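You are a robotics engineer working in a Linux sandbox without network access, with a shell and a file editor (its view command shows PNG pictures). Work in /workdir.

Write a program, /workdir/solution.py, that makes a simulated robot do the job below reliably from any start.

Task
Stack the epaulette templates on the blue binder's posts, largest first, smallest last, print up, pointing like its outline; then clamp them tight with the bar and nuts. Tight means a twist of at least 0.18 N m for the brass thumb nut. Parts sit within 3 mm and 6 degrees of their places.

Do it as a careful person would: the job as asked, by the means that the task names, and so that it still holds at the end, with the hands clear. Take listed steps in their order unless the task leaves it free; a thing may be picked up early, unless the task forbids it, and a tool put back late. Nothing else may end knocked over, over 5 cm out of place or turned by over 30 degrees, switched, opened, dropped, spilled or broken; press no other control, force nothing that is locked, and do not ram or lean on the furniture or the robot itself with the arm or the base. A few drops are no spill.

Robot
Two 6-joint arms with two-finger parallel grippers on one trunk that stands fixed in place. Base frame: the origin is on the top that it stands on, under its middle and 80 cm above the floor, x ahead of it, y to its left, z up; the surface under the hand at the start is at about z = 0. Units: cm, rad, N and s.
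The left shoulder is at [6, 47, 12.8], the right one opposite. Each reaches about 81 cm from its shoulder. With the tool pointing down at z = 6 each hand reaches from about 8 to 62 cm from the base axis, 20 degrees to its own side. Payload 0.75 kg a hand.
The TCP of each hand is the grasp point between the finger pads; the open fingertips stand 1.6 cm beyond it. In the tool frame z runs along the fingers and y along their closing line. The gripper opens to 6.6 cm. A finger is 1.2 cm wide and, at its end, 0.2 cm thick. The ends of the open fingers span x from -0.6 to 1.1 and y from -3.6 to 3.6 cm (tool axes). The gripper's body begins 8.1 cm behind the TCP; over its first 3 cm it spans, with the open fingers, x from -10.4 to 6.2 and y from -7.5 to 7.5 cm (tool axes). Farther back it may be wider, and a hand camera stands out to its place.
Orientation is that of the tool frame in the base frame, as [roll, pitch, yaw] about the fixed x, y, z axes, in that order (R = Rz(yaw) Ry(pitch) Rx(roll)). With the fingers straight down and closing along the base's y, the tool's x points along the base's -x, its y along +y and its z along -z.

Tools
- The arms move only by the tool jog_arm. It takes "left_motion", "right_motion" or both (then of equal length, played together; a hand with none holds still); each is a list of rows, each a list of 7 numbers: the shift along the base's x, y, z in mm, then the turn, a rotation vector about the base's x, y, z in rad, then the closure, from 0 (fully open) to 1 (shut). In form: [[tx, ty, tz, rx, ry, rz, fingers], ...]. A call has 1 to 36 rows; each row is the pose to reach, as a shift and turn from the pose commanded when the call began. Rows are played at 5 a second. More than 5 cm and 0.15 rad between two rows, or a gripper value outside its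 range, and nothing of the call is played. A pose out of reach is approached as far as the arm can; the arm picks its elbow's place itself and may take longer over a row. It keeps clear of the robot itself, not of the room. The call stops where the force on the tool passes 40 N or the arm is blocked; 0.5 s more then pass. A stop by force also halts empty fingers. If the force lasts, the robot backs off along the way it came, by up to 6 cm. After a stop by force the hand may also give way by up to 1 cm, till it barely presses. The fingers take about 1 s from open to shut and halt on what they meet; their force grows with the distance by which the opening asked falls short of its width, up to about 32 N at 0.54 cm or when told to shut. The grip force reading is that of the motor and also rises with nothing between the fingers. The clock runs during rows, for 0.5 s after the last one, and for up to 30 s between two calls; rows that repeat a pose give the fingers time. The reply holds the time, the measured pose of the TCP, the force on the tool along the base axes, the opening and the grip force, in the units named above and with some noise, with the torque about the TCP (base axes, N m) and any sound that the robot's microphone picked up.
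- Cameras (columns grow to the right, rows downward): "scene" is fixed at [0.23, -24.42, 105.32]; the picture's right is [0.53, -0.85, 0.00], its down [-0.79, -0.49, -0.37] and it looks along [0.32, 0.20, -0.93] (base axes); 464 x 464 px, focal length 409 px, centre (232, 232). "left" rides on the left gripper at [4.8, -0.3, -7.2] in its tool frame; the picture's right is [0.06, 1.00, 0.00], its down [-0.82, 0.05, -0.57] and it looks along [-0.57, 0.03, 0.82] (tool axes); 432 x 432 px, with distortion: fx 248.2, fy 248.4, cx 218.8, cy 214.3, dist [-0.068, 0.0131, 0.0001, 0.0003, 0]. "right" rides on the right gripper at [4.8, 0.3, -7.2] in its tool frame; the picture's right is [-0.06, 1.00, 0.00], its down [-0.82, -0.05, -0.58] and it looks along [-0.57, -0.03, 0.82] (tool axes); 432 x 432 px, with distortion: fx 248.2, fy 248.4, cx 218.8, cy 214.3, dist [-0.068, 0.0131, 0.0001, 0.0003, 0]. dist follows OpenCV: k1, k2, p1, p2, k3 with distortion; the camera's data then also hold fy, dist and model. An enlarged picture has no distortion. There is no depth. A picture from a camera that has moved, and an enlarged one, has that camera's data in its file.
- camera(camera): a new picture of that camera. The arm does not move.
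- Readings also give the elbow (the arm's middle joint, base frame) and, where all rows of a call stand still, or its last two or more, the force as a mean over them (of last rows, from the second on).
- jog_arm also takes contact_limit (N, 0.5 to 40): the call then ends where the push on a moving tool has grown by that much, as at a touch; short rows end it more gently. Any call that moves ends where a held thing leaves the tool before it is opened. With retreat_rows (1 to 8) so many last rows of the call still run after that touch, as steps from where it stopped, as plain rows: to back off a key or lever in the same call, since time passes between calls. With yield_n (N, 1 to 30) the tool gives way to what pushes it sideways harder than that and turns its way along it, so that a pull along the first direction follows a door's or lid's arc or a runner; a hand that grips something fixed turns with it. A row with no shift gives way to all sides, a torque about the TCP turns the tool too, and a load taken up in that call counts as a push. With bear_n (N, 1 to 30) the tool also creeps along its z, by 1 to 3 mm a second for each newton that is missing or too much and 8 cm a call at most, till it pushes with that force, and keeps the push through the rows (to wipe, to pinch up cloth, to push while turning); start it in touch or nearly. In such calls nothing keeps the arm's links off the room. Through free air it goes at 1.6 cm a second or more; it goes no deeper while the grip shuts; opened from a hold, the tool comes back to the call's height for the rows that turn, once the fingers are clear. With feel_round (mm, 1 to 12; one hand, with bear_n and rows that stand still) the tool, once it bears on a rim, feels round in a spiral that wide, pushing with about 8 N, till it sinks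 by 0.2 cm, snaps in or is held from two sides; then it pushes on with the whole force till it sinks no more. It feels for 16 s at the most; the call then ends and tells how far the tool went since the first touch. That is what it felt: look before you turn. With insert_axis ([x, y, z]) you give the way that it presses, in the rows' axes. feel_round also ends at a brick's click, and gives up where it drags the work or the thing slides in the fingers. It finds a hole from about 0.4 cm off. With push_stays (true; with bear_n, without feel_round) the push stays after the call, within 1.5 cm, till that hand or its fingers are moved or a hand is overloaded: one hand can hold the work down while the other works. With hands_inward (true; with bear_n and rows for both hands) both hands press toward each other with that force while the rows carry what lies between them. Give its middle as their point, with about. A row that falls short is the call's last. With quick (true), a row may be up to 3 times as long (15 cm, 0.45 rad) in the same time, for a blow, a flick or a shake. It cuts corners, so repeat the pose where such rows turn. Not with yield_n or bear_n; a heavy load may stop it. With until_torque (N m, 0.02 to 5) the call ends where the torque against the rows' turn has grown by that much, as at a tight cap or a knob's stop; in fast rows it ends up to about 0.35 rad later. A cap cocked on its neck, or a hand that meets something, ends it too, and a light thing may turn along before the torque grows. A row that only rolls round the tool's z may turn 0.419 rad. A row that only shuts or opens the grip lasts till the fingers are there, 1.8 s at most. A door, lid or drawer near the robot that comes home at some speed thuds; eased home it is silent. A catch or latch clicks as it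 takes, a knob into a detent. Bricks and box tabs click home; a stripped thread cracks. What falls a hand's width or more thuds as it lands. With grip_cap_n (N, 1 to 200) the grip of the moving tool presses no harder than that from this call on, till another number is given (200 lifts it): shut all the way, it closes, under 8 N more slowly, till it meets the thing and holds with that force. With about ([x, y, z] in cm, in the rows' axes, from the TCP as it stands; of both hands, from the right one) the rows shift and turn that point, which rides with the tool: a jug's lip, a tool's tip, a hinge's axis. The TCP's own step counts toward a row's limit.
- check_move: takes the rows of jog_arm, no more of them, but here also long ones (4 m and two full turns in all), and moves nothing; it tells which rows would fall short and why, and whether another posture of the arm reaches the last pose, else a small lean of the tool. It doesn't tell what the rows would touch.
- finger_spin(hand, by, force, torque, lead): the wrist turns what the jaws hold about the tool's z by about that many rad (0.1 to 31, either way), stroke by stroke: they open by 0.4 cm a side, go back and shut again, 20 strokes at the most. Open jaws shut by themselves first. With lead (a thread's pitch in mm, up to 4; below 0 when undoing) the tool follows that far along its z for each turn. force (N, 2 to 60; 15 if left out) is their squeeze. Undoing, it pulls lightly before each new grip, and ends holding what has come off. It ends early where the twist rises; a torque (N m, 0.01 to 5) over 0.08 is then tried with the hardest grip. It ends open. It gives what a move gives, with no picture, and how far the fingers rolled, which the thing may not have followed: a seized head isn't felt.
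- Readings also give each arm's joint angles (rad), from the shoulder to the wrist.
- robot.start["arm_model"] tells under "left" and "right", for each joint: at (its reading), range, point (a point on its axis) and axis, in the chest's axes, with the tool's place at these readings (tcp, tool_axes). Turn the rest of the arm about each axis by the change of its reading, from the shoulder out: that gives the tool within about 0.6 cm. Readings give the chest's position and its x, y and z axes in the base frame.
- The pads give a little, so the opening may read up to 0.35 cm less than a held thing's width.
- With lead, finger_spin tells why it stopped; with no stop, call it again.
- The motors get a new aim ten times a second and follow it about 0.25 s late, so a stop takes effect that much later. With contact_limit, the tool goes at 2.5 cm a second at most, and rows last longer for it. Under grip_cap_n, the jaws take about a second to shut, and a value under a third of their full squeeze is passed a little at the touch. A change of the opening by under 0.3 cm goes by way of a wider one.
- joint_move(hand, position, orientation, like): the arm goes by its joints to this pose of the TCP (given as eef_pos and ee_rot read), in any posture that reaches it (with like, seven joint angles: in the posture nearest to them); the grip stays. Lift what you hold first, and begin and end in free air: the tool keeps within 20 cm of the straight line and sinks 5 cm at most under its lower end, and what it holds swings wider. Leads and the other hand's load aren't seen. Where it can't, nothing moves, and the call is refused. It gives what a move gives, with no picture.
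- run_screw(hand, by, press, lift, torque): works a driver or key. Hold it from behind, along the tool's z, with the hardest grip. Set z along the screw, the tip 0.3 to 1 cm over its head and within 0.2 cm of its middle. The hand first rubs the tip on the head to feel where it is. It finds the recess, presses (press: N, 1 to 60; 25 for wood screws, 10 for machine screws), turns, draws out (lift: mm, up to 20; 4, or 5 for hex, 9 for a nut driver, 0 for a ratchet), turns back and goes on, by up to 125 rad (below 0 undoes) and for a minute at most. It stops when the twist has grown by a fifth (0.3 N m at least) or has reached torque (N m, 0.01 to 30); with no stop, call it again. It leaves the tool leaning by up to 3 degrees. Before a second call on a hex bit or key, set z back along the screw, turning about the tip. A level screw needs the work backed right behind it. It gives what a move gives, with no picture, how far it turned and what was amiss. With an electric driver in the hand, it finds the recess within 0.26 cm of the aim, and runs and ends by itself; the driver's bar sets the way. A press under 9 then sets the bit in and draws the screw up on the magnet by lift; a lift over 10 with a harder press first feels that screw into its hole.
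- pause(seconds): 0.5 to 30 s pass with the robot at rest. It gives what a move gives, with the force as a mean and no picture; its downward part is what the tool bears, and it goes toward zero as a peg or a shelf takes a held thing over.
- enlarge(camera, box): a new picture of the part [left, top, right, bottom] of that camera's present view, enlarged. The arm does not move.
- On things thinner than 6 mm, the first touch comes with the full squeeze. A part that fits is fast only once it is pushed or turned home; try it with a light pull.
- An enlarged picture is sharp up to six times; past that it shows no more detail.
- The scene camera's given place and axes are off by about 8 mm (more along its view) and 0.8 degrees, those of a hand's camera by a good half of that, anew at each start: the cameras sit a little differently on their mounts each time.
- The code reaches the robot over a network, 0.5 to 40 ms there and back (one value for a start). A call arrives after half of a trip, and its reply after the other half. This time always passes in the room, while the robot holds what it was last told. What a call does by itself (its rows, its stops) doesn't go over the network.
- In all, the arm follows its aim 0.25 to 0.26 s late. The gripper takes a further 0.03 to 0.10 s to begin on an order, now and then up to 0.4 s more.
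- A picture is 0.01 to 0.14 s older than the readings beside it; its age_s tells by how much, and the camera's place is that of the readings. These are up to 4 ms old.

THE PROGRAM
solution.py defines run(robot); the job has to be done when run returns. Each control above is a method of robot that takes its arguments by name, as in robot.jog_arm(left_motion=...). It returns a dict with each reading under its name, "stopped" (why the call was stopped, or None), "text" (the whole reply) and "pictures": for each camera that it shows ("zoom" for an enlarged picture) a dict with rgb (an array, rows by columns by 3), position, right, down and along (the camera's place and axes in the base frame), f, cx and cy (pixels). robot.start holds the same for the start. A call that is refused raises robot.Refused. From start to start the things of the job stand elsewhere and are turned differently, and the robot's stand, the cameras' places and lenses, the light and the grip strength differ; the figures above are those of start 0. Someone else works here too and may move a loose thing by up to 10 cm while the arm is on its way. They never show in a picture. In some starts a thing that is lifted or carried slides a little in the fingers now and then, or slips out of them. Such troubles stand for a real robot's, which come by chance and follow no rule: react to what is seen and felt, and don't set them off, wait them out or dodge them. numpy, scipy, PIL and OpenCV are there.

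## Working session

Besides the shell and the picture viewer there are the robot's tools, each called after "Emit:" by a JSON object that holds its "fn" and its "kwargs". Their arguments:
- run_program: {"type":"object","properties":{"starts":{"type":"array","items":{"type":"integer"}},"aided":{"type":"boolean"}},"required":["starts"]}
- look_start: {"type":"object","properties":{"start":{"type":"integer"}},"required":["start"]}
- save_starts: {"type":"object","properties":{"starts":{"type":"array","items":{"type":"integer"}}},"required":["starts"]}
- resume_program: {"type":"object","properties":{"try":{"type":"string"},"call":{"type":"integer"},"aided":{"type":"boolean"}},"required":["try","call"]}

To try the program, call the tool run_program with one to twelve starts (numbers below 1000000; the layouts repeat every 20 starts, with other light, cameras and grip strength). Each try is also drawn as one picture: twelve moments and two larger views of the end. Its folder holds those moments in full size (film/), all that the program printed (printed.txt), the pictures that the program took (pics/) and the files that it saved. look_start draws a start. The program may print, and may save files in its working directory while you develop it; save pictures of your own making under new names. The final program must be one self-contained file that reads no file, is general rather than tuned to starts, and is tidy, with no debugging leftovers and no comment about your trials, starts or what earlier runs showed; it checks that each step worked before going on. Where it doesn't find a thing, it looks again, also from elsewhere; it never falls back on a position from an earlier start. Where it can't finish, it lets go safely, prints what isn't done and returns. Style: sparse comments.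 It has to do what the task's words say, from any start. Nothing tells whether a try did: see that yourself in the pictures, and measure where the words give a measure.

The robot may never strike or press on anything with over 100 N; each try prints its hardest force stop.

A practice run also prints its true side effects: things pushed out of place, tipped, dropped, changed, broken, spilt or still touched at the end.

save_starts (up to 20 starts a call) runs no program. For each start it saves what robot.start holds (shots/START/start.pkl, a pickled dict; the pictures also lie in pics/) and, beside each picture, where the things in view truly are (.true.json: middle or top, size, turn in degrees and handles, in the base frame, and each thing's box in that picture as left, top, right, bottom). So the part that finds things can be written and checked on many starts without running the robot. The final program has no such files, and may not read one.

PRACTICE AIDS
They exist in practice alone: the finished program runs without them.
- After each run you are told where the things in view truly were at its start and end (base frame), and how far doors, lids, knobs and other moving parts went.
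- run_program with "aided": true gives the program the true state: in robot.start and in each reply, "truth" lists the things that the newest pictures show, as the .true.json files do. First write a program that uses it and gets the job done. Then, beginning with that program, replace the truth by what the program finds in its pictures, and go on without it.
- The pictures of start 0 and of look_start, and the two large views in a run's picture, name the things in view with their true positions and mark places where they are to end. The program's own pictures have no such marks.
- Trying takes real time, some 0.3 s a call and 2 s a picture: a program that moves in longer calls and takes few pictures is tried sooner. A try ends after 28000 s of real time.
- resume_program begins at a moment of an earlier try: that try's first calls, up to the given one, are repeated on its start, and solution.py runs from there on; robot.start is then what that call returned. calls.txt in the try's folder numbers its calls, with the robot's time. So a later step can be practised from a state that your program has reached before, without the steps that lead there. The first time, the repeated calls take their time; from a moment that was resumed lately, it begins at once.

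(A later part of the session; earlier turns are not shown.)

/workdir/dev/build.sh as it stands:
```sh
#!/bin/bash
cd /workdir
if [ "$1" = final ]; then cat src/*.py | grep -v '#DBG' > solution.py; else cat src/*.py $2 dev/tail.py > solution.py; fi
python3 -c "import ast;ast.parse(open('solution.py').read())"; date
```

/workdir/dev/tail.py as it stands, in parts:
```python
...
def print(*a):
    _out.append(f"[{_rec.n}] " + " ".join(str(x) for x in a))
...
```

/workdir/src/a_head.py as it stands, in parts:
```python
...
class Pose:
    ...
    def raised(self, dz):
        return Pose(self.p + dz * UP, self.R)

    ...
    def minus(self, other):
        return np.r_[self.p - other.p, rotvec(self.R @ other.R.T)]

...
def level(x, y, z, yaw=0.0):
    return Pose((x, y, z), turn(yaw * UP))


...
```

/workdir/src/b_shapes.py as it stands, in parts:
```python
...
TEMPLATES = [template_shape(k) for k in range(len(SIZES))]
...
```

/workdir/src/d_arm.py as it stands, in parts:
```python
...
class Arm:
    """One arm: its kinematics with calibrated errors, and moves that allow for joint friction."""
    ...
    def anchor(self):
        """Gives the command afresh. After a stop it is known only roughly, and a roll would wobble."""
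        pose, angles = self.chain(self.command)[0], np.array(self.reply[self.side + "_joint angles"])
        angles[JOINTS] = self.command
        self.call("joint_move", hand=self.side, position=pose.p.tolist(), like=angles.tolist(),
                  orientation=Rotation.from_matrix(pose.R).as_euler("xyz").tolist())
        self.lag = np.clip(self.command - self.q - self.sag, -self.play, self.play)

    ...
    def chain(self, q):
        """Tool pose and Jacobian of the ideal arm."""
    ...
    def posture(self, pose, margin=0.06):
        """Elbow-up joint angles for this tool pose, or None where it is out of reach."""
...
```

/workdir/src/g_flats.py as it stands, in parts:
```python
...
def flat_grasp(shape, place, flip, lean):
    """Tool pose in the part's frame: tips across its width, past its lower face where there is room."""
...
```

View /tmp/v.png

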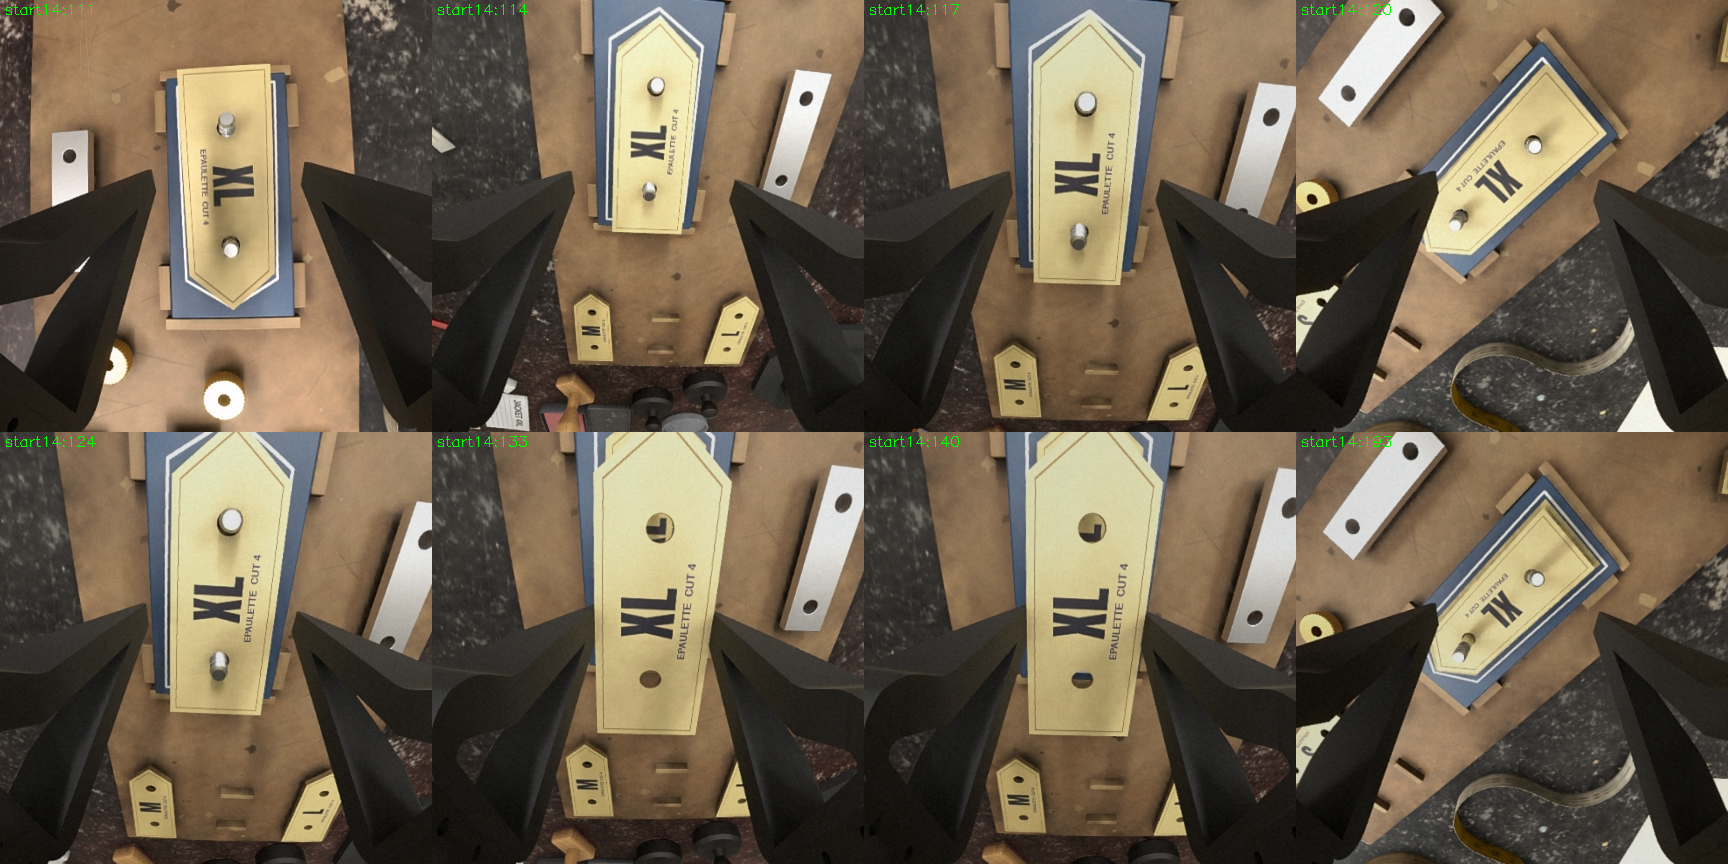

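```bash
cd /workdir
cat > /tmp/x.py <<'E'
def run(robot):
    import time
    arm = Arm(robot, "left"); arm.anchor()
    origin = arm.chain(arm.command)[0]
    k=0
    for x, y in ((18.3, 36), (17, 37), (14, 33)):
      for flip in (False, True):
        for lean in (0.3, 0.15, 0.0, -0.15, -0.3):
            place = level(x, y, 2.1, -np.pi/2)
            pose = place @ flat_grasp(TEMPLATES[3], place, flip, lean)
            q = arm.posture(pose)
            rows = [p.minus(origin) for p in (pose.raised(7), pose)]
            r = robot.check_move(left_motion=[[*(10*r[:3]).tolist(), *r[3:].tolist(), 0] for r in rows])
            print(x, y, flip, lean, None if q is None else q.round(2), r['text'][:400] if k else r)
            k+=1
E
dev/build.sh x /tmp/x.py; cat src/c_vision.py
```

```text
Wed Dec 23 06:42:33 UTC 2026
# ---------------------------------------------------------------- pictures

class Fit:
    def __init__(self, pose, covariance, support, seen):
        self.pose, self.covariance = pose, covariance
        self.support, self.seen = support, seen

    def good(self, support=0.7, seen=0.5):
        return self.support >= support and self.seen >= seen


class View:
    """A picture with the pose of its camera."""

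    def __init__(self, picture, pose=None):
        self.rgb = np.asarray(picture["rgb"], np.float32)
        if pose is None:
            axes = np.array([picture["right"], picture["down"], picture["along"]], float).T
            pose = Pose(picture["position"], Rotation.from_matrix(axes).as_matrix())
        self.pose = pose
        self.focal = np.array([picture["f"], picture.get("fy") or picture["f"]], float)
        self.centre = np.array([picture["cx"], picture["cy"]]) - 0.5
        self.dist = picture["dist"] if picture.get("dist") is not None else np.zeros(5)
        self.clear = np.zeros(self.rgb.shape[:2], np.uint8)
        self.clear[3:-3, 3:-3] = 1

    def within(self, frame):
        """The same picture, with places reckoned in another frame."""
        view = copy(self)
        view.pose = frame.inv() @ self.pose
        return view

    def project(self, points):
        c = (np.asarray(points, float) - self.pose.p) @ self.pose.R
        xy = np.clip(c[..., :2] / np.maximum(c[..., 2:], 0.1), -2, 2)
        x, y = xy[..., 0], xy[..., 1]
        k1, k2, p1, p2, k3 = self.dist
        r = x * x + y * y
        g = 1 + r * (k1 + r * (k2 + r * k3))
        bent = np.stack([x * g + 2 * p1 * x * y + p2 * (r + 2 * x * x),
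                         y * g + p1 * (r + 2 * y * y) + 2 * p2 * x * y], -1)
        return bent * self.focal + self.centre

    def hide(self, points):
        cv2.fillConvexPoly(self.clear, cv2.convexHull(np.round(self.project(points)).astype(np.int32)), 0)

    def hide_fingers(self, tool, width):
        for side in (-1, 1):
            c = finger_contour(width - 0.2, side)
            self.hide(tool(np.r_[c + (0.1, 0, 0), [c[1] + 2.5 * (c[0] - c[1]), c[3] + 4.2 * (c[4] - c[3]),
                                                   (0, 9 * side, -4)]]))

    def shows(self, uv):
        return map_coordinates(self.clear, [uv[..., 1], uv[..., 0]], order=0) > 0

    def colours(self, points):
        uv = self.project(points)
        uv = uv[self.shows(uv)].astype(np.float32)
        return cv2.remap(self.rgb, uv[None], None, cv2.INTER_LINEAR)[0] if len(uv) else np.zeros((1, 3), np.float32)

    def flatten(self, low, high, z, scale):
        """The plane at height z as a picture (columns along x, rows along y), and where it is in view."""
        x, y = np.meshgrid(np.arange(low[0], high[0], 1 / scale), np.arange(low[1], high[1], 1 / scale))
        uv = self.project(np.dstack([x, y, 0 * x + z])).astype(np.float32)
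        shrink = self.focal[0] / norm(self.pose.p - (x.mean(), y.mean(), z)) / scale
        rgb = cv2.GaussianBlur(self.rgb, (0, 0), 0.4 * shrink) if shrink > 1.3 else self.rgb
        return (cv2.remap(rgb, uv[..., 0], uv[..., 1], cv2.INTER_LINEAR, borderMode=cv2.BORDER_REPLICATE),
                cv2.remap(self.clear, uv[..., 0], uv[..., 1], cv2.INTER_NEAREST).astype(np.float32))

    def match(self, shape, centre, reach, heights, yaws, scale=10, count=1):
        """The best (score, pose) pairs for the shape lying level within reach of centre."""
        size = int(np.linalg.norm(shape.points, axis=1).max() * scale) + 2
        low = np.asarray(centre[:2]) - reach - size / scale
        high = np.asarray(centre[:2]) + reach + (size + 1) / scale
        best, choice, choices = -1.0, 0, []
        for z in heights:
            rgb, clear = self.flatten(low, high, z, scale)
            grey, floor = rgb @ shape.mix, 2 + 0.03 * cv2.blur(rgb.mean(2), (9, 9))
            if shape.line:
                ridge = cv2.GaussianBlur(grey, (0, 0), 1.2) - cv2.GaussianBlur(grey, (0, 0), 3)
                fields = [clear * ridge / (np.abs(ridge) + floor)]
            else:
                grey = cv2.GaussianBlur(grey, (0, 0), 0.9)
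                fields = [-cv2.Sobel(grey, cv2.CV_32F, a, 1 - a, scale=0.25) for a in (1, 0)]
                gain = clear / (np.hypot(*fields) + 2 * floor)
                fields = [f * gain for f in fields]
            for yaw in yaws:
                R = turn(yaw * UP)
                col, row = np.round((shape.points @ R.T)[:, :2] * scale + size).astype(int).T
                score = 0
                for field, weights in zip(fields, [1.0] if shape.line else (shape.normals @ R.T).T):
                    kernel = np.zeros((2 * size + 1, 2 * size + 1), np.float32)
                    np.add.at(kernel, (row, col), weights / len(row))
                    score = score + cv2.matchTemplate(field, kernel, cv2.TM_CCORR)
                choice, best = np.where(score > best, len(choices), choice), np.maximum(score, best)
                choices.append((z, yaw))
        found = []
        for _ in range(count):
            _, top, _, spot = cv2.minMaxLoc(best)
            found.append((top, level(*(low + (np.array(spot) + size) / scale), *choices[choice[spot[::-1]]])))
            cv2.circle(best, spot, int(2.4 * scale), -1.0, -1)
        return found

    def edges(self, grey, points, normals, tangents, reach, line):
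        """For each model point the nearby image edge: its place, its normal and its contrast."""
        uv = self.project(points)
        along = self.project(points + 0.01 * tangents) - uv
        along /= np.linalg.norm(along, axis=1)[:, None] + 1e-12
        across = np.c_[along[:, 1], -along[:, 0]]
        stretch = 100 * (across * (self.project(points + 0.01 * normals) - uv)).sum(1)
        across *= np.sign(stretch)[:, None]
        s = np.arange(-reach - 6, reach + 6.01, 0.25)
        spots = uv[:, None, None] + s[:, None, None] * across[:, None, None] \
            + np.arange(-1, 2)[:, None] * along[:, None, None]
        profiles = np.array([map_coordinates(layer, [spots[..., 1], spots[..., 0]], order=1, mode="nearest").mean(2)
                             for layer in np.atleast_3d(grey).transpose(2, 0, 1)])
        profile = profiles[0]
        if len(profiles) > 1:
            response = np.linalg.norm(gaussian_filter1d(profiles, 3, order=1), axis=0) * 10
        elif line:
            sigma = max(3.5, 2 * line * np.median(np.abs(stretch)))
            smooth, side = gaussian_filter1d(profile, sigma), int(2.6 * sigma)
            ridge = smooth - np.maximum(np.roll(smooth, side, 1), np.roll(smooth, -side, 1))
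            response = 2 * np.minimum(-gaussian_filter1d(profile, sigma, order=2) * sigma ** 2, ridge)
        else:
            response = -gaussian_filter1d(profile, 3, order=1) * 10
        before, here, after = response[:, 23:-25], response[:, 24:-24], response[:, 25:-23]
        s = s[24:-24]
        rank = here * (here >= before) * (here > after) / (1 + (s / reach) ** 2)
        i = np.arange(len(uv)), rank.argmax(1)
        offset = s[i[1]] + 0.125 * (before[i] - after[i]) / np.minimum(before[i] - 2 * here[i] + after[i], -1e-6)
        found = rank[i] > 0
        return uv + (offset * found)[:, None] * across, across, here[i] * found

    def fit(self, shape, guess, slack=(0.5, 0.05), reaches=(6, 4, 2.5, 2)):
        """Pose of the shape from its edges; slack is how far the guess may be off along and about its axes."""
        grey, axes = shape.tone(self, guess), np.kron(np.eye(2), guess.R)
        prior = axes @ np.diag(np.repeat(slack, 6 // len(slack)) ** -2.0) @ axes.T
        pose, usable = guess, np.ones(len(shape.points), bool)
        if shape.shiny:
            sight = guess.inv()(self.pose.p) - shape.points
            usable = (sight * shape.normals).sum(1) < 0.04 * sight[:, 2]
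        for reach in reaches:
            shown = self.shows(self.project(pose(shape.points))) & usable
            if shown.sum() < 12:
                return Fit(guess, np.linalg.inv(prior), 0.0, 0.0)
            points = shape.points[shown]
            target, across, contrast = self.edges(grey, pose(points), shape.normals[shown] @ pose.R.T,
                                                  shape.tangents[shown] @ pose.R.T, reach, shape.line)
            sharp = contrast > max(5.0, 0.2 * np.percentile(contrast, 75))

            def misses(at):
                return ((self.project(at(points)) - target) * across).sum(1)

            for spread in np.geomspace(reach / 2, max(reach / 7, 0.3), 5):
                miss = misses(pose)
                jacobian = np.array([misses(pose.nudged(d)) - miss for d in 1e-4 * np.eye(6)]).T / 1e-4
                weight = sharp / (1 + (miss / spread) ** 2) ** 2 / max(spread, 0.5) ** 2
                information = jacobian.T @ (weight[:, None] * jacobian) + prior
                pull = jacobian.T @ (weight * miss) + prior @ pose.minus(guess)
                pose = pose.nudged(-np.linalg.solve(information, pull))
        support = np.mean(sharp & (np.abs(misses(pose)) < 0.4 * reaches[-1]))
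        return Fit(pose, np.linalg.inv(information), float(support), shown.sum() / usable.sum())

    def best_fit(self, shape, guesses, slack, reaches=(7, 4, 2.5, 2), enough=0.93):
        best = None
        for guess in guesses:
            fit = self.fit(shape, guess, slack, reaches)
            if best is None or fit.support * (fit.seen > 0.4) > best.support * (best.seen > 0.4) + 0.02:
                best = fit
            if best.good(enough):
                break
        return best
```

Emit:
{"fn": "run_program", "kwargs": {"starts": [0]}}

```text
start 0: the program ran to its end; ended at 1 s after 31 calls; force stops 0; side effects: none; picture: runs/014_start0/film.png
truly, at the start (base frame, cm): epaulette template middle [26.5, 35.8, 1.9], turned -90.0 degrees; epaulette template middle [18.5, -7.8, 1.9], turned -90.0 degrees; epaulette template middle [34.5, -7.8, 1.9], turned -90.0 degrees; epaulette template middle [18.5, 35.8, 1.9], turned -90.0 degrees; epaulette template middle [34.5, 35.8, 1.9], turned -90.0 degrees; epaulette template middle [26.5, -7.8, 1.9], turned -90.0 degrees; clamp bar middle [19.0, 14.0, 2.1], turned -90.0 degrees; brass thumb nut middle [45.3, 23.6, 0.7], turned -75.0 degrees; brass thumb nut middle [20.5, 2.4, 1.6], turned -94.0 degrees; cuff tab pattern middle [48.5, -37.9, 0.1], turned 90.0 degrees; waist tab pattern middle [49.5, -37.2, 0.3], turned 90.0 degrees; pocket facing pattern middle [49.2, -37.1, 0.2], turned 90.0 degrees; foil wrapped pen middle [55.9, -46.2, 0.5], turned 172.0 degrees; amber ballpoint pen middle [55.6, -47.2, 0.4], turned 173.0 degrees; blank pattern card middle [26.2, -36.5, 0.1], turned 90.0 degrees; pocket flap pattern middle [51.0, -32.9, 0.4], turned 90.0 degrees
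truly, at the end (base frame, cm): epaulette template middle [26.5, 35.8, 1.9], turned -90.0 degrees; epaulette template middle [18.5, -7.8, 1.9], turned -90.0 degrees; epaulette template middle [34.5, -7.8, 1.9], turned -90.0 degrees; epaulette template middle [18.5, 35.8, 1.9], turned -90.0 degrees; epaulette template middle [34.5, 35.8, 1.9], turned -90.0 degrees; epaulette template middle [26.5, -7.8, 1.9], turned -90.0 degrees; clamp bar middle [19.0, 14.0, 2.1], turned -90.0 degrees; brass thumb nut middle [45.3, 23.6, 0.7], turned -75.0 degrees; brass thumb nut middle [20.5, 2.4, 1.6], turned -94.0 degrees; cuff tab pattern middle [48.5, -37.9, 0.1], turned 90.0 degrees; waist tab pattern middle [49.5, -37.2, 0.3], turned 90.0 degrees; pocket facing pattern middle [49.2, -37.1, 0.2], turned 90.0 degrees; foil wrapped pen middle [55.9, -46.2, 0.5], turned 172.0 degrees; amber ballpoint pen middle [55.6, -47.2, 0.4], turned 173.0 degrees; blank pattern card middle [26.2, -36.5, 0.1], turned 90.0 degrees; pocket flap pattern middle [51.0, -32.9, 0.4], turned 90.0 degrees
```

```bash
cd /workdir && cut -c1-420 runs/014_start0/out.txt | head -3; tail -n +4 runs/014_start0/out.txt | cut -c1-330 | head -50
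```

```text
[2] 18.3 36 False 0.3 [ 0.95 -0.19  2.55 -0.2   1.04 -0.5 ] {'stopped': None, 'text': 'every row is in reach', 'every row is in reach': '', 'pictures': {}}
[3] 18.3 36 False 0.15 [ 0.86 -0.3   2.62 -0.12  0.94 -0.64] left hand would fall short: row 2 (row 2: the arm would meet the robot's body; short by 0.4 cm and 0.0 rad; no clear posture reaches the last pose from here; it does with the tool turned by [0.0, 0.262, 0.035] rad about the base axes)
[4] 18.3 36 False 0.0 [ 0.73 -0.4   2.69 -0.    0.86 -0.84] left hand would fall short: row 2 (row 2: the arm would meet the robot's body; short by 2.0 cm and 0.0 rad; no clear posture reaches the last pose from here; it does with the tool turned by [0.0, 0.262, 0.0] rad about the base axes)
[5] 18.3 36 False -0.15 [ 0.56 -0.48  2.74  0.18  0.8  -1.13] left hand would fall short: row 2 (row 2: the arm would meet the robot's body; short by 3.5 cm and 0.0 rad; no clear posture reaches the last pose from here; it does with the tool turned by [0.0, 0.524, -0.07] rad about the base axes)
[6] 18.3 36 False -0.3 [ 0.35 -0.52  2.8   0.4   0.8  -1.49] left hand would fall short: row 2 (row 2: the arm would meet the robot's body; short by 4.2 cm and 0.0 rad; no clear posture reaches the last pose from here; it does with the tool turned by [0.367, 0.349, -0.105] rad about the base axes)
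[7] 18.3 36 True 0.3 [ 0.3  -0.52  2.81  0.4   0.81  1.6 ] left hand would fall short: row 2 (row 2: the arm would meet the robot's body; short by 4.9 cm and 0.0 rad; no clear posture reaches the last pose from here)
[8] 18.3 36 True 0.15 [ 0.52 -0.49  2.76  0.18  0.81  1.97] left hand would fall short: row 2 (row 2: the arm would meet the robot's body; short by 4.2 cm and 0.0 rad; no clear posture reaches the last pose from here; it does with the tool turned by [0.367, 0.367, -0.052] rad about the base axes)
[9] 18.3 36 True 0.0 [ 0.69 -0.42  2.7   0.    0.86  2.26] left hand would fall short: row 2 (row 2: the arm would meet the robot's body; short by 3.5 cm and 0.0 rad; no clear posture reaches the last pose from here; it does with the tool turned by [0.192, 0.192, 0.0] rad about the base axes)
[10] 18.3 36 True -0.15 [ 0.83 -0.32  2.63 -0.12  0.95  2.48] left hand would fall short: row 2 (row 2: the arm would meet the robot's body; short by 1.9 cm and 0.0 rad; no clear posture reaches the last pose from here; it does with the tool turned by [0.0, 0.262, 0.035] rad about the base axes)
[11] 18.3 36 True -0.3 [ 0.93 -0.22  2.57 -0.2   1.05  2.63] every row is in reach
[12] 17 37 False 0.3 [ 0.98 -0.25  2.6  -0.19  1.05 -0.48] left hand would fall short: row 2 (row 2: the arm would meet the robot's body; short by 2.4 cm and 0.0 rad; no clear posture reaches the last pose from here; it does with the tool turned by [0.0, 0.244, 0.07] rad about the base axes)
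[13] 17 37 False 0.15 [ 0.87 -0.36  2.67 -0.12  0.96 -0.62] left hand would fall short: row 2 (row 2: the arm would meet the robot's body; short by 5.2 cm and 0.0 rad; no clear posture reaches the last pose from here; it does with the tool turned by [0.192, 0.175, 0.035] rad about the base axes)
[14] 17 37 False 0.0 [ 0.73 -0.47  2.73 -0.    0.88 -0.84] left hand would fall short: row 2 (row 2: the arm would meet the robot's body; short by 6.0 cm and 0.0 rad; no clear posture reaches the last pose from here)
[15] 17 37 False -0.15 [ 0.55 -0.55  2.79  0.17  0.84 -1.14] left hand would fall short: row 2 (row 2: the arm would meet the robot's body; short by 6.2 cm and 0.0 rad; no clear posture reaches the last pose from here)
[16] 17 37 False -0.3 [ 0.31 -0.6   2.84  0.38  0.85 -1.51] left hand would fall short: row 2 (row 2: the arm would meet the robot's body; short by 6.4 cm and 0.0 rad; no clear posture reaches the last pose from here)
[17] 17 37 True 0.3 [ 0.26 -0.6   2.85  0.39  0.85  1.57] left hand would fall short: row 2 (row 2: the arm would meet the robot's body; short by 6.4 cm and 0.0 rad; no clear posture reaches the last pose from here)
[18] 17 37 True 0.15 [ 0.5  -0.57  2.8   0.18  0.84  1.96] left hand would fall short: row 2 (row 2: the arm would meet the robot's body; short by 6.2 cm and 0.0 rad; no clear posture reaches the last pose from here)
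[19] 17 37 True 0.0 [ 0.7  -0.49  2.75  0.    0.88  2.27] left hand would fall short: row 2 (row 2: the arm would meet the robot's body; short by 6.1 cm and 0.0 rad; no clear posture reaches the last pose from here)
[20] 17 37 True -0.15 [ 0.85 -0.39  2.68 -0.12  0.96  2.49] left hand would fall short: row 2 (row 2: the arm would meet the robot's body; short by 5.7 cm and 0.0 rad; no clear posture reaches the last pose from here; it does with the tool turned by [0.367, 0.367, 0.052] rad about the base axes)
[21] 17 37 True -0.3 [ 0.96 -0.27  2.62 -0.2   1.05  2.65] left hand would fall short: row 2 (row 2: the arm would meet the robot's body; short by 4.9 cm and 0.0 rad; no clear posture reaches the last pose from here; it does with the tool turned by [0.192, 0.175, 0.052] rad about the base axes)
[22] 14 33 False 0.3 [ 1.2  -0.18  2.53 -0.12  1.07 -0.3 ] every row is in reach
[23] 14 33 False 0.15 [ 1.13 -0.3   2.61 -0.08  0.96 -0.39] every row is in reach
[24] 14 33 False 0.0 [ 1.05 -0.42  2.7  -0.    0.86 -0.52] every row is in reach
[25] 14 33 False -0.15 [ 0.93 -0.53  2.78  0.13  0.78 -0.73] every row is in reach
[26] 14 33 False -0.3 [ 0.75 -0.63  2.85  0.33  0.74 -1.04] left hand would fall short: row 2 (row 2: the arm would meet the robot's body; short by 2.3 cm and 0.0 rad; no clear posture reaches the last pose from here; it does with the tool turned by [0.192, 0.175, -0.052] rad about the base axes)
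[27] 14 33 True 0.3 [ 0.71 -0.65  2.87  0.34  0.75  2.05] left hand would fall short: row 2 (row 2: the arm would meet the robot's body; short by 3.0 cm and 0.0 rad; no clear posture reaches the last pose from here; it does with the tool turned by [0.367, 0.349, -0.105] rad about the base axes)
[28] 14 33 True 0.15 [ 0.9  -0.55  2.79  0.13  0.79  2.38] left hand would fall short: row 2 (row 2: the arm would meet the robot's body; short by 1.6 cm and 0.0 rad; no clear posture reaches the last pose from here; it does with the tool turned by [0.0, 0.262, -0.035] rad about the base axes)
[29] 14 33 True 0.0 [ 1.03 -0.44  2.71  0.    0.87  2.6 ] every row is in reach
[30] 14 33 True -0.15 [ 1.12 -0.32  2.63 -0.08  0.97  2.74] every row is in reach
[31] 14 33 True -0.3 [ 1.18 -0.2   2.55 -0.13  1.07  2.83] every row is in reach
```

```bash
cd /workdir && cat src/h_nuts.py; grep -n "def \|class " dev/mock.py
```

```text
# ---------------------------------------------------------------- nuts

NUT_OPENING = NUT.width + 1.5
STROKE = 2.7
LIGHT_GRIP, SEAT_TWIST = 12, 0.12
TIGHT_TWIST, AIMED_TWIST = 0.18, 0.29
SPINS = np.linspace(-2.75, 2.75, 23)


def nut_grasp(yaw, lean):
    """Tool pose in the nut's frame: the pads' middle on its axis, the tips just clear of what it lies on."""
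    axes = pointing_down(yaw, lean)
    depth = NUT_HEIGHT - 0.35 - 0.45 * np.cos(lean) - TIP_HALF * abs(np.sin(lean))
    return Pose(-depth * UP - axes @ (0.28, 0, TIP_Z - 0.45), axes)


class Clamper:
    """Puts the nuts on the posts and screws them down."""

    def __init__(self, bench):
        self.bench = bench

    def clears_binder(self, tool):
        """Whether the open fingers and the gripper's body stay off the posts and the stack."""
        bench = self.bench
        rings = [bench.post(side) + circle_edges(0, NUT_RADIUS, 6, 0.6)[0] for side in (-1, 1)]
        x, y, z = tool.inv()(np.concatenate([bench.stack_corners()] + rings)).T
        rise = TIP_Z - z
        in_body = (z < -6) & (x > -11.5) & (x < 8) & (np.abs(y) < 8.5)
        in_fingers = (rise > 0) & (np.abs(x - TIP_X) < 0.8 + 0.3 * rise) & (np.abs(y) < 2.6 + 0.5 * rise)
        return not np.any(in_body | in_fingers)

    def turn_at_post(self, arm, post, hold):
        """The pose for the held nut just touching the post that needs the least roll, or None."""
        looking = (hold.inv() @ Pose(R=DOWN)).yaw
        for spin in sorted(SPINS, key=lambda spin: abs(spin - arm.spin)):
            yaw = Pose(R=arm.facing(post, spin) @ DOWN).yaw - looking
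            nut = level(*(post + NUT_HEIGHT * UP), yaw)
            if arm.reaches(*[nut.raised(dz) @ hold.inv() for dz in (-1, 2.5)]):
                return nut
        return None

    def plan(self, view, nut, post):
        """The most upright grasp with bare ground under the fingers that also reaches the post."""
        bench, options = self.bench, []
        ground = nut((0, 0, -NUT_HEIGHT))
        paths = np.array([(x, side * y, 0) for x in (-0.5, 0, 0.5) for side in (-1, 1) for y in np.arange(1.6, 2.9, 0.2)])
        for yaw in ALL_ROUND[::3]:
            heading = (nut @ nut_grasp(yaw, 0) @ Pose(R=DOWN)).yaw
            clutter = roughness(view, level(*ground, heading)(paths)).mean()
            for arm, lean in product(bench.arms, (0.0, 0.15, 0.3, 0.42, 0.55, -0.2, -0.4)):
                grasp = nut_grasp(yaw, lean)
                tool = nut @ grasp
                slant = (tool @ Pose(R=DOWN)).tilt
                if slant < 0.6 and arm.span(tool.raised(2.2)) < MAX_SPAN:
                    cost = slant + 0.3 * abs(lean) + 0.2 * (lean < 0) + 3 * abs(tool.R[2, 1]) + 6 * clutter
                    cost += 0.02 * norm(tool.minus(arm.tool)[3:]) + 0.15 * (arm is not bench.busy)
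                    options.append((cost, arm, lean, grasp))
        gets_there = {}
        for _, arm, lean, grasp in sorted(options, key=lambda option: option[0]):
            tool = nut @ grasp
            if gets_there.get((arm, lean), True) and self.clears_binder(tool) and arm.reaches(tool, tool.raised(2.2)):
                gets_there[arm, lean] = self.turn_at_post(arm, post, grasp.inv()) is not None
                if gets_there[arm, lean]:
                    print("  plan", arm.side, lean, round(_, 2))  #DBG
                    return arm, grasp
        raise Trouble("the nut is out of reach")

    def locate(self):
        """Finds a loose nut with a hand's camera."""
        bench = self.bench
        for spot in bench.candidates(NUT):
            view = bench.overlook(spot.pose.p, max(POST_Z + 4 - spot.pose.p[2], 4)).look()
            heights = (spot.pose.p[2],) if spot.sure and spot.pose.p[2] > 3 else NUT_HEIGHTS
            fits = [fit for _, fit in spot_nuts(view, spot.pose.p, 11, heights)
                    if all(norm((fit.pose.p - bench.post(side))[:2]) > 2 for side in bench.capped)]
            for fit in fits:  #DBG
                print(f"  nut {fit.support:.2f} {fit.seen:.2f}", fit.pose.p, round(np.degrees(fit.pose.tilt)))  #DBG
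            if fits:
                pose = min(fits, key=lambda fit: norm(fit.pose.p - spot.pose.p)).pose
                bench.spots = [spot for spot in bench.spots if norm(spot.pose.p - pose.p) > 2]
                return view, pose if pose.tilt > 0.3 else Pose(pose.p)

    def pick(self, side):
        bench = self.bench
        view, nut = self.locate()
        arm, grasp = self.plan(view, nut, bench.post(side))
        bench.take_turn(arm)
        arm.aim_width(NUT_OPENING)
        bench.travel(arm, (nut @ grasp).raised(2.2), rest=3)
        guesses = [nut.nudged(np.r_[3 * shift, 0, 0, 0, 0]) for shift in SEEKING]
        tilt = 0.15 if nut.tilt else 0.003
        fit = fit_nut(arm.look(), guesses, (0.3, 0.3, 0.02 + tilt, tilt, tilt, 0.01))
        print(f"  near {fit.support:.2f} {fit.seen:.2f}", mm(fit.pose.minus(nut)))  #DBG
        if not fit.good(0.55):
            raise Trouble("the nut is not where it was")
        bench.grasp(arm, NUT, fit.pose @ grasp)
        return arm, arm.tool.inv() @ fit.pose

    def sight_held(self, arm, hold):
        """The nut's pose in the hand; only a clear change of its height or tilt is believed."""
        view, guess = arm.look(), arm.tool @ hold
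        fit = fit_nut(view, [guess], (0.3, 0.3, 0.03, 0.003, 0.003, 0.01))
        if not fit.good(0.7):
            guesses = [arm.tool @ hold.nudged(np.array([x, 0, z, 0, pitch, 0]))
                       for pitch, x, z in product((0, -0.3, 0.3), (0, -0.4, 0.4), (0, 0.5))]
            slid = fit_nut(view, guesses, (0.3, 0.15))
            fit = slid if slid.support > fit.support + 0.12 else fit
        print(f"  held {fit.support:.2f} {fit.seen:.2f}", mm((arm.tool.inv() @ fit.pose).minus(hold)))  #DBG
        if not fit.good(0.5):
            raise Trouble("the nut is not seen in the hand")
        return arm.tool.inv() @ fit.pose

    def place(self, arm, hold, side):
        """Slips the nut over the post, down to where the thread begins."""
        bench = self.bench
        nut = self.turn_at_post(arm, bench.post(side), hold)
        if nut is None:
            raise Trouble("the hand cannot bring the nut to the post")
        arm.go(arm.above(arm.tool, arm.tool.p[2] + 3), step=1.5)
        bench.travel(arm, nut.raised(2.4) @ hold.inv())
        for shift in SEEKING:
            arm.go(nut.raised(1.2) @ hold.inv(), step=1.0, rest=3)
            hold = self.sight_held(arm, hold)
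            touching = nut.nudged(np.r_[shift, 0, 0, 0, 0]) @ hold.inv()
            bench.lower_onto_post(arm, touching, hold((0, 0, -NUT_HEIGHT)), 0.5, (0.0, -0.45, -0.9))
            hold = self.sight_held(arm, hold)
            miss = arm.tool(hold.p) - nut.p
            print("  nut on post", miss)  #DBG
            if miss[2] < -0.45 and norm(miss[:2]) < 0.5:
                bench.release(arm)
                arm.go(arm.tool.raised(3), step=1.0, rest=3)
                return
            arm.go(arm.tool.raised(1.5), step=0.8)
        raise Trouble("the nut does not go over the post")

    def sight_on_post(self, arm, guess):
        """The camera's place and the middle of the nut's face as seen from it, or None."""
        view = arm.look()
        fit = fit_nut(view, [Pose(guess + (*(3 * shift), 0)) for shift in SEEKING])
        print(f"    on post {fit.support:.2f} {fit.seen:.2f}", fit.pose.p - guess) if not fit.good(0.6) else 0  #DBG
        return (view.pose.p, fit.pose.p) if fit.good(0.5) else None

    def cap(self, side):
        """Gets a nut onto the post."""
        bench = self.bench
        for _ in range(6):
            try:
                arm, hold = self.pick(side)
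                self.place(arm, hold, side)
            except Lost:
                raise
            except Trouble as trouble:
                print("TROUBLE", trouble)  #DBG
                arm = bench.busy
                bench.let_go()
                if arm is None or norm((arm.tool.p - bench.post(side))[:2]) > 3:
                    bench.spots = []
                    continue
                arm = bench.overlook(bench.post(side), 4.5)
            seen = self.sight_on_post(arm, bench.post(side) + 0.6 * UP)
            print("  capped", seen and seen[1] - bench.post(side))  #DBG
            if seen and norm((seen[1] - bench.post(side))[:2]) < 0.5 and seen[1][2] < POST_Z + 0.95:
                bench.capped.append(side)
                return
            if seen:
                bench.note(NUT, Pose(seen[1]), True)
        raise Trouble("a nut is not on its post")

    def turning_pose(self, arm, top, spin):
        """The tool upright on the nut's axis, its tips as low on the nut as keeps them clear of the bar."""
        tips = max(top[2] - 1.1, self.bench.top + 0.55)
        return Pose((*top[:2], tips + TIP_Z), arm.facing(top, spin))

    def wind_back(self, arm, top):
        """Rolls the open hand back for a stroke. A look before and one after tell where the nut is."""
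        first = self.sight_on_post(arm, top)
        if arm.roll(-STROKE - arm.spin, rest=3, until_torque=0.15):
            raise Trouble("the open fingers caught on something")
        sightings = [seen for seen in (first, self.sight_on_post(arm, top)) if seen]
        if not sightings:
            raise Trouble("the nut is not seen on its post")
        return merge(sightings)

    def centre(self, arm, top):
        goal = self.turning_pose(arm, top, arm.spin)
        point = goal.inv()(top)
        miss = arm.tool(point) - top
        if norm(miss[:2]) > 0.13 or abs(miss[2]) > 0.25:
            arm.settle(goal, 0.09, 3, point=point, weights=(1, 1, 0.5, 4, 4, 0))
            arm.relax()
        miss = arm.tool(point) - top
        print("  centre", top - self.bench.post(1 if norm(top - self.bench.post(1)) < 3 else -1), miss, round(np.degrees((arm.tool @ Pose(R=DOWN)).tilt), 1))  #DBG
        if norm(miss[:2]) > 0.35 or abs(miss[2]) > 0.45:
            raise Trouble("the hand does not come to the nut's axis")

    def approach(self, arm, top):
        """Brings the open fingers round the nut, rolled back for a stroke."""
        arm.aim_width(NUT_OPENING)
        self.bench.travel(arm, self.turning_pose(arm, top, -STROKE + 1.3).raised(2.4))
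        arm.anchor()
        arm.grip(NUT_OPENING, rest=2)
        top = self.wind_back(arm, top)
        goal = self.turning_pose(arm, top, -STROKE)
        arm.go(goal.raised(1.6), step=1.0, rest=1)
        arm.go(goal.raised(0.4), step=0.6, rest=1)
        self.centre(arm, top)
        return top

    def grip_nut(self, arm, force):
        arm.grip(0, grip_cap_n=force)
        if abs(arm.width - NUT.width) > 0.5:
            raise Trouble("the fingers missed the nut")

    def run_down(self, arm, top):
        """Turns the nut with a light grip, which slips once it is seated."""
        seat = self.bench.top + NUT_HEIGHT
        for _ in range(10):
            self.grip_nut(arm, LIGHT_GRIP)
            seated = arm.roll(STROKE - arm.spin, 0.2 if top[2] < seat + 0.15 else 0.4, until_torque=SEAT_TWIST)
            print(f"  stroke {arm.spin:.2f} twist {arm.twist:.2f}", arm.force, arm.tool.p - top, bool(seated))  #DBG
            arm.grip(NUT_OPENING, rest=2)
            if seated or norm((arm.tool.p - top)[:2]) > 0.45 or arm.tool.p[2] - TIP_Z < self.bench.top + 0.2:
                break
            top = self.wind_back(arm, top)
            self.centre(arm, top)
        arm.go(arm.tool.raised(2.4), step=1.0)
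        return top

    def tighten(self, arm):
        """Turns on with the hardest grip, and gives the twist that the nut bore."""
        idle = []
        for _ in range(4):
            arm.roll(0.03)
            idle.append(arm.twist)
        self.grip_nut(arm, 200)
        twists = []
        while len(twists) < 16 and (len(twists) < 3 or np.mean(twists[-3:]) < AIMED_TWIST):
            arm.roll(0.025)
            twists.append(arm.twist - np.mean(idle))
        print("  twists", np.array(idle), np.array(twists), arm.reply[arm.side + "_finger_force"])  #DBG
        arm.grip(NUT_OPENING, rest=2)
        arm.go(arm.tool.raised(2.4), step=1.0)
        return np.mean(twists[-3:])

    def screw(self, side, run_down=True):
        bench = self.bench
        top = bench.post(side) + (0.5 if run_down else -0.2) * UP
        arm = min(bench.arms, key=lambda arm: arm.span(self.turning_pose(arm, top, 0)) - 3 * (arm is bench.busy))
        bench.take_turn(arm)
        for _ in range(5):
            try:
                if run_down:
                    top = self.run_down(arm, self.approach(arm, top))
                top = self.approach(arm, top)
                run_down = True
                if top[2] < bench.top + NUT_HEIGHT + 0.25 and self.tighten(arm) > TIGHT_TWIST + 0.04:
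                    return
            except Trouble as trouble:
                print("TROUBLE", trouble)  #DBG
                bench.let_go()
                bench.sight_binder(bench.overlook(bench.on_posts(POST_Z).p, 4.5), moved=True)
                bench.take_turn(arm)
                top = np.r_[bench.post(side)[:2], top[2]]
        raise Trouble("a nut is not tight")


def run(robot):
    bench = Bench(robot)
    stacker, clamper = Stacker(bench), Clamper(bench)
    steps = [("find the binder", bench.prepare)]
    steps += [(f"stack the {shape.name}", partial(stacker.stack, shape)) for shape in TEMPLATES + [BAR]]
    steps += [("put on the first nut", partial(clamper.cap, -1)), ("put on the second nut", partial(clamper.cap, 1)),
              ("tighten the first nut", partial(clamper.screw, -1)), ("tighten the second nut", partial(clamper.screw, 1)),
              ("check that the first nut is still tight", partial(clamper.screw, -1, False))]
    try:
        while steps:
            print("==", steps[0][0], max(arm.reply["t"] for arm in bench.arms))  #DBG
            steps[0][1]()
            steps.pop(0)
    except Trouble as trouble:
        print(f"Stopped: {trouble}. Not done: {', '.join(name for name, _ in steps)}.")
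    try:
        bench.let_go()
        bench.clear_view()
    except Trouble as trouble:
        print(f"The hands could not be put aside: {trouble}.")
    bench.scene.enlarge(bench.binder.p, 9)  #DBG
5:class Refused(Exception): pass
6:class Mock:
8:    def __init__(s, n, events=None):
22:    def reply(s, stopped=None, text=''):
29:    def size(s, o): return (2.76, 1.4) if isinstance(o, str) else (o.width, o.thickness)
30:    def drop(s, k):
37:    def fingers(s, k, w):
47:    def jog_arm(s, left_motion=None, right_motion=None, **o):
73:    def joint_move(s, hand, position, orientation, like):
76:    def pause(s, seconds): return s.reply()
77:    def finger_spin(s, hand, by, force=15, torque=None, lead=0):
85:    def render(s, pic, pose, k=None):
88:        def uv(P, close=True):
91:        def poly(P, c): cv2.fillPoly(im, [uv(P)], c, cv2.LINE_8, 4)
109:    def camera(s, camera):
112:    def enlarge(s, camera, box):
118:def slip(height, d=(0, 0, 0)):
119:    def ev(m, k):
```

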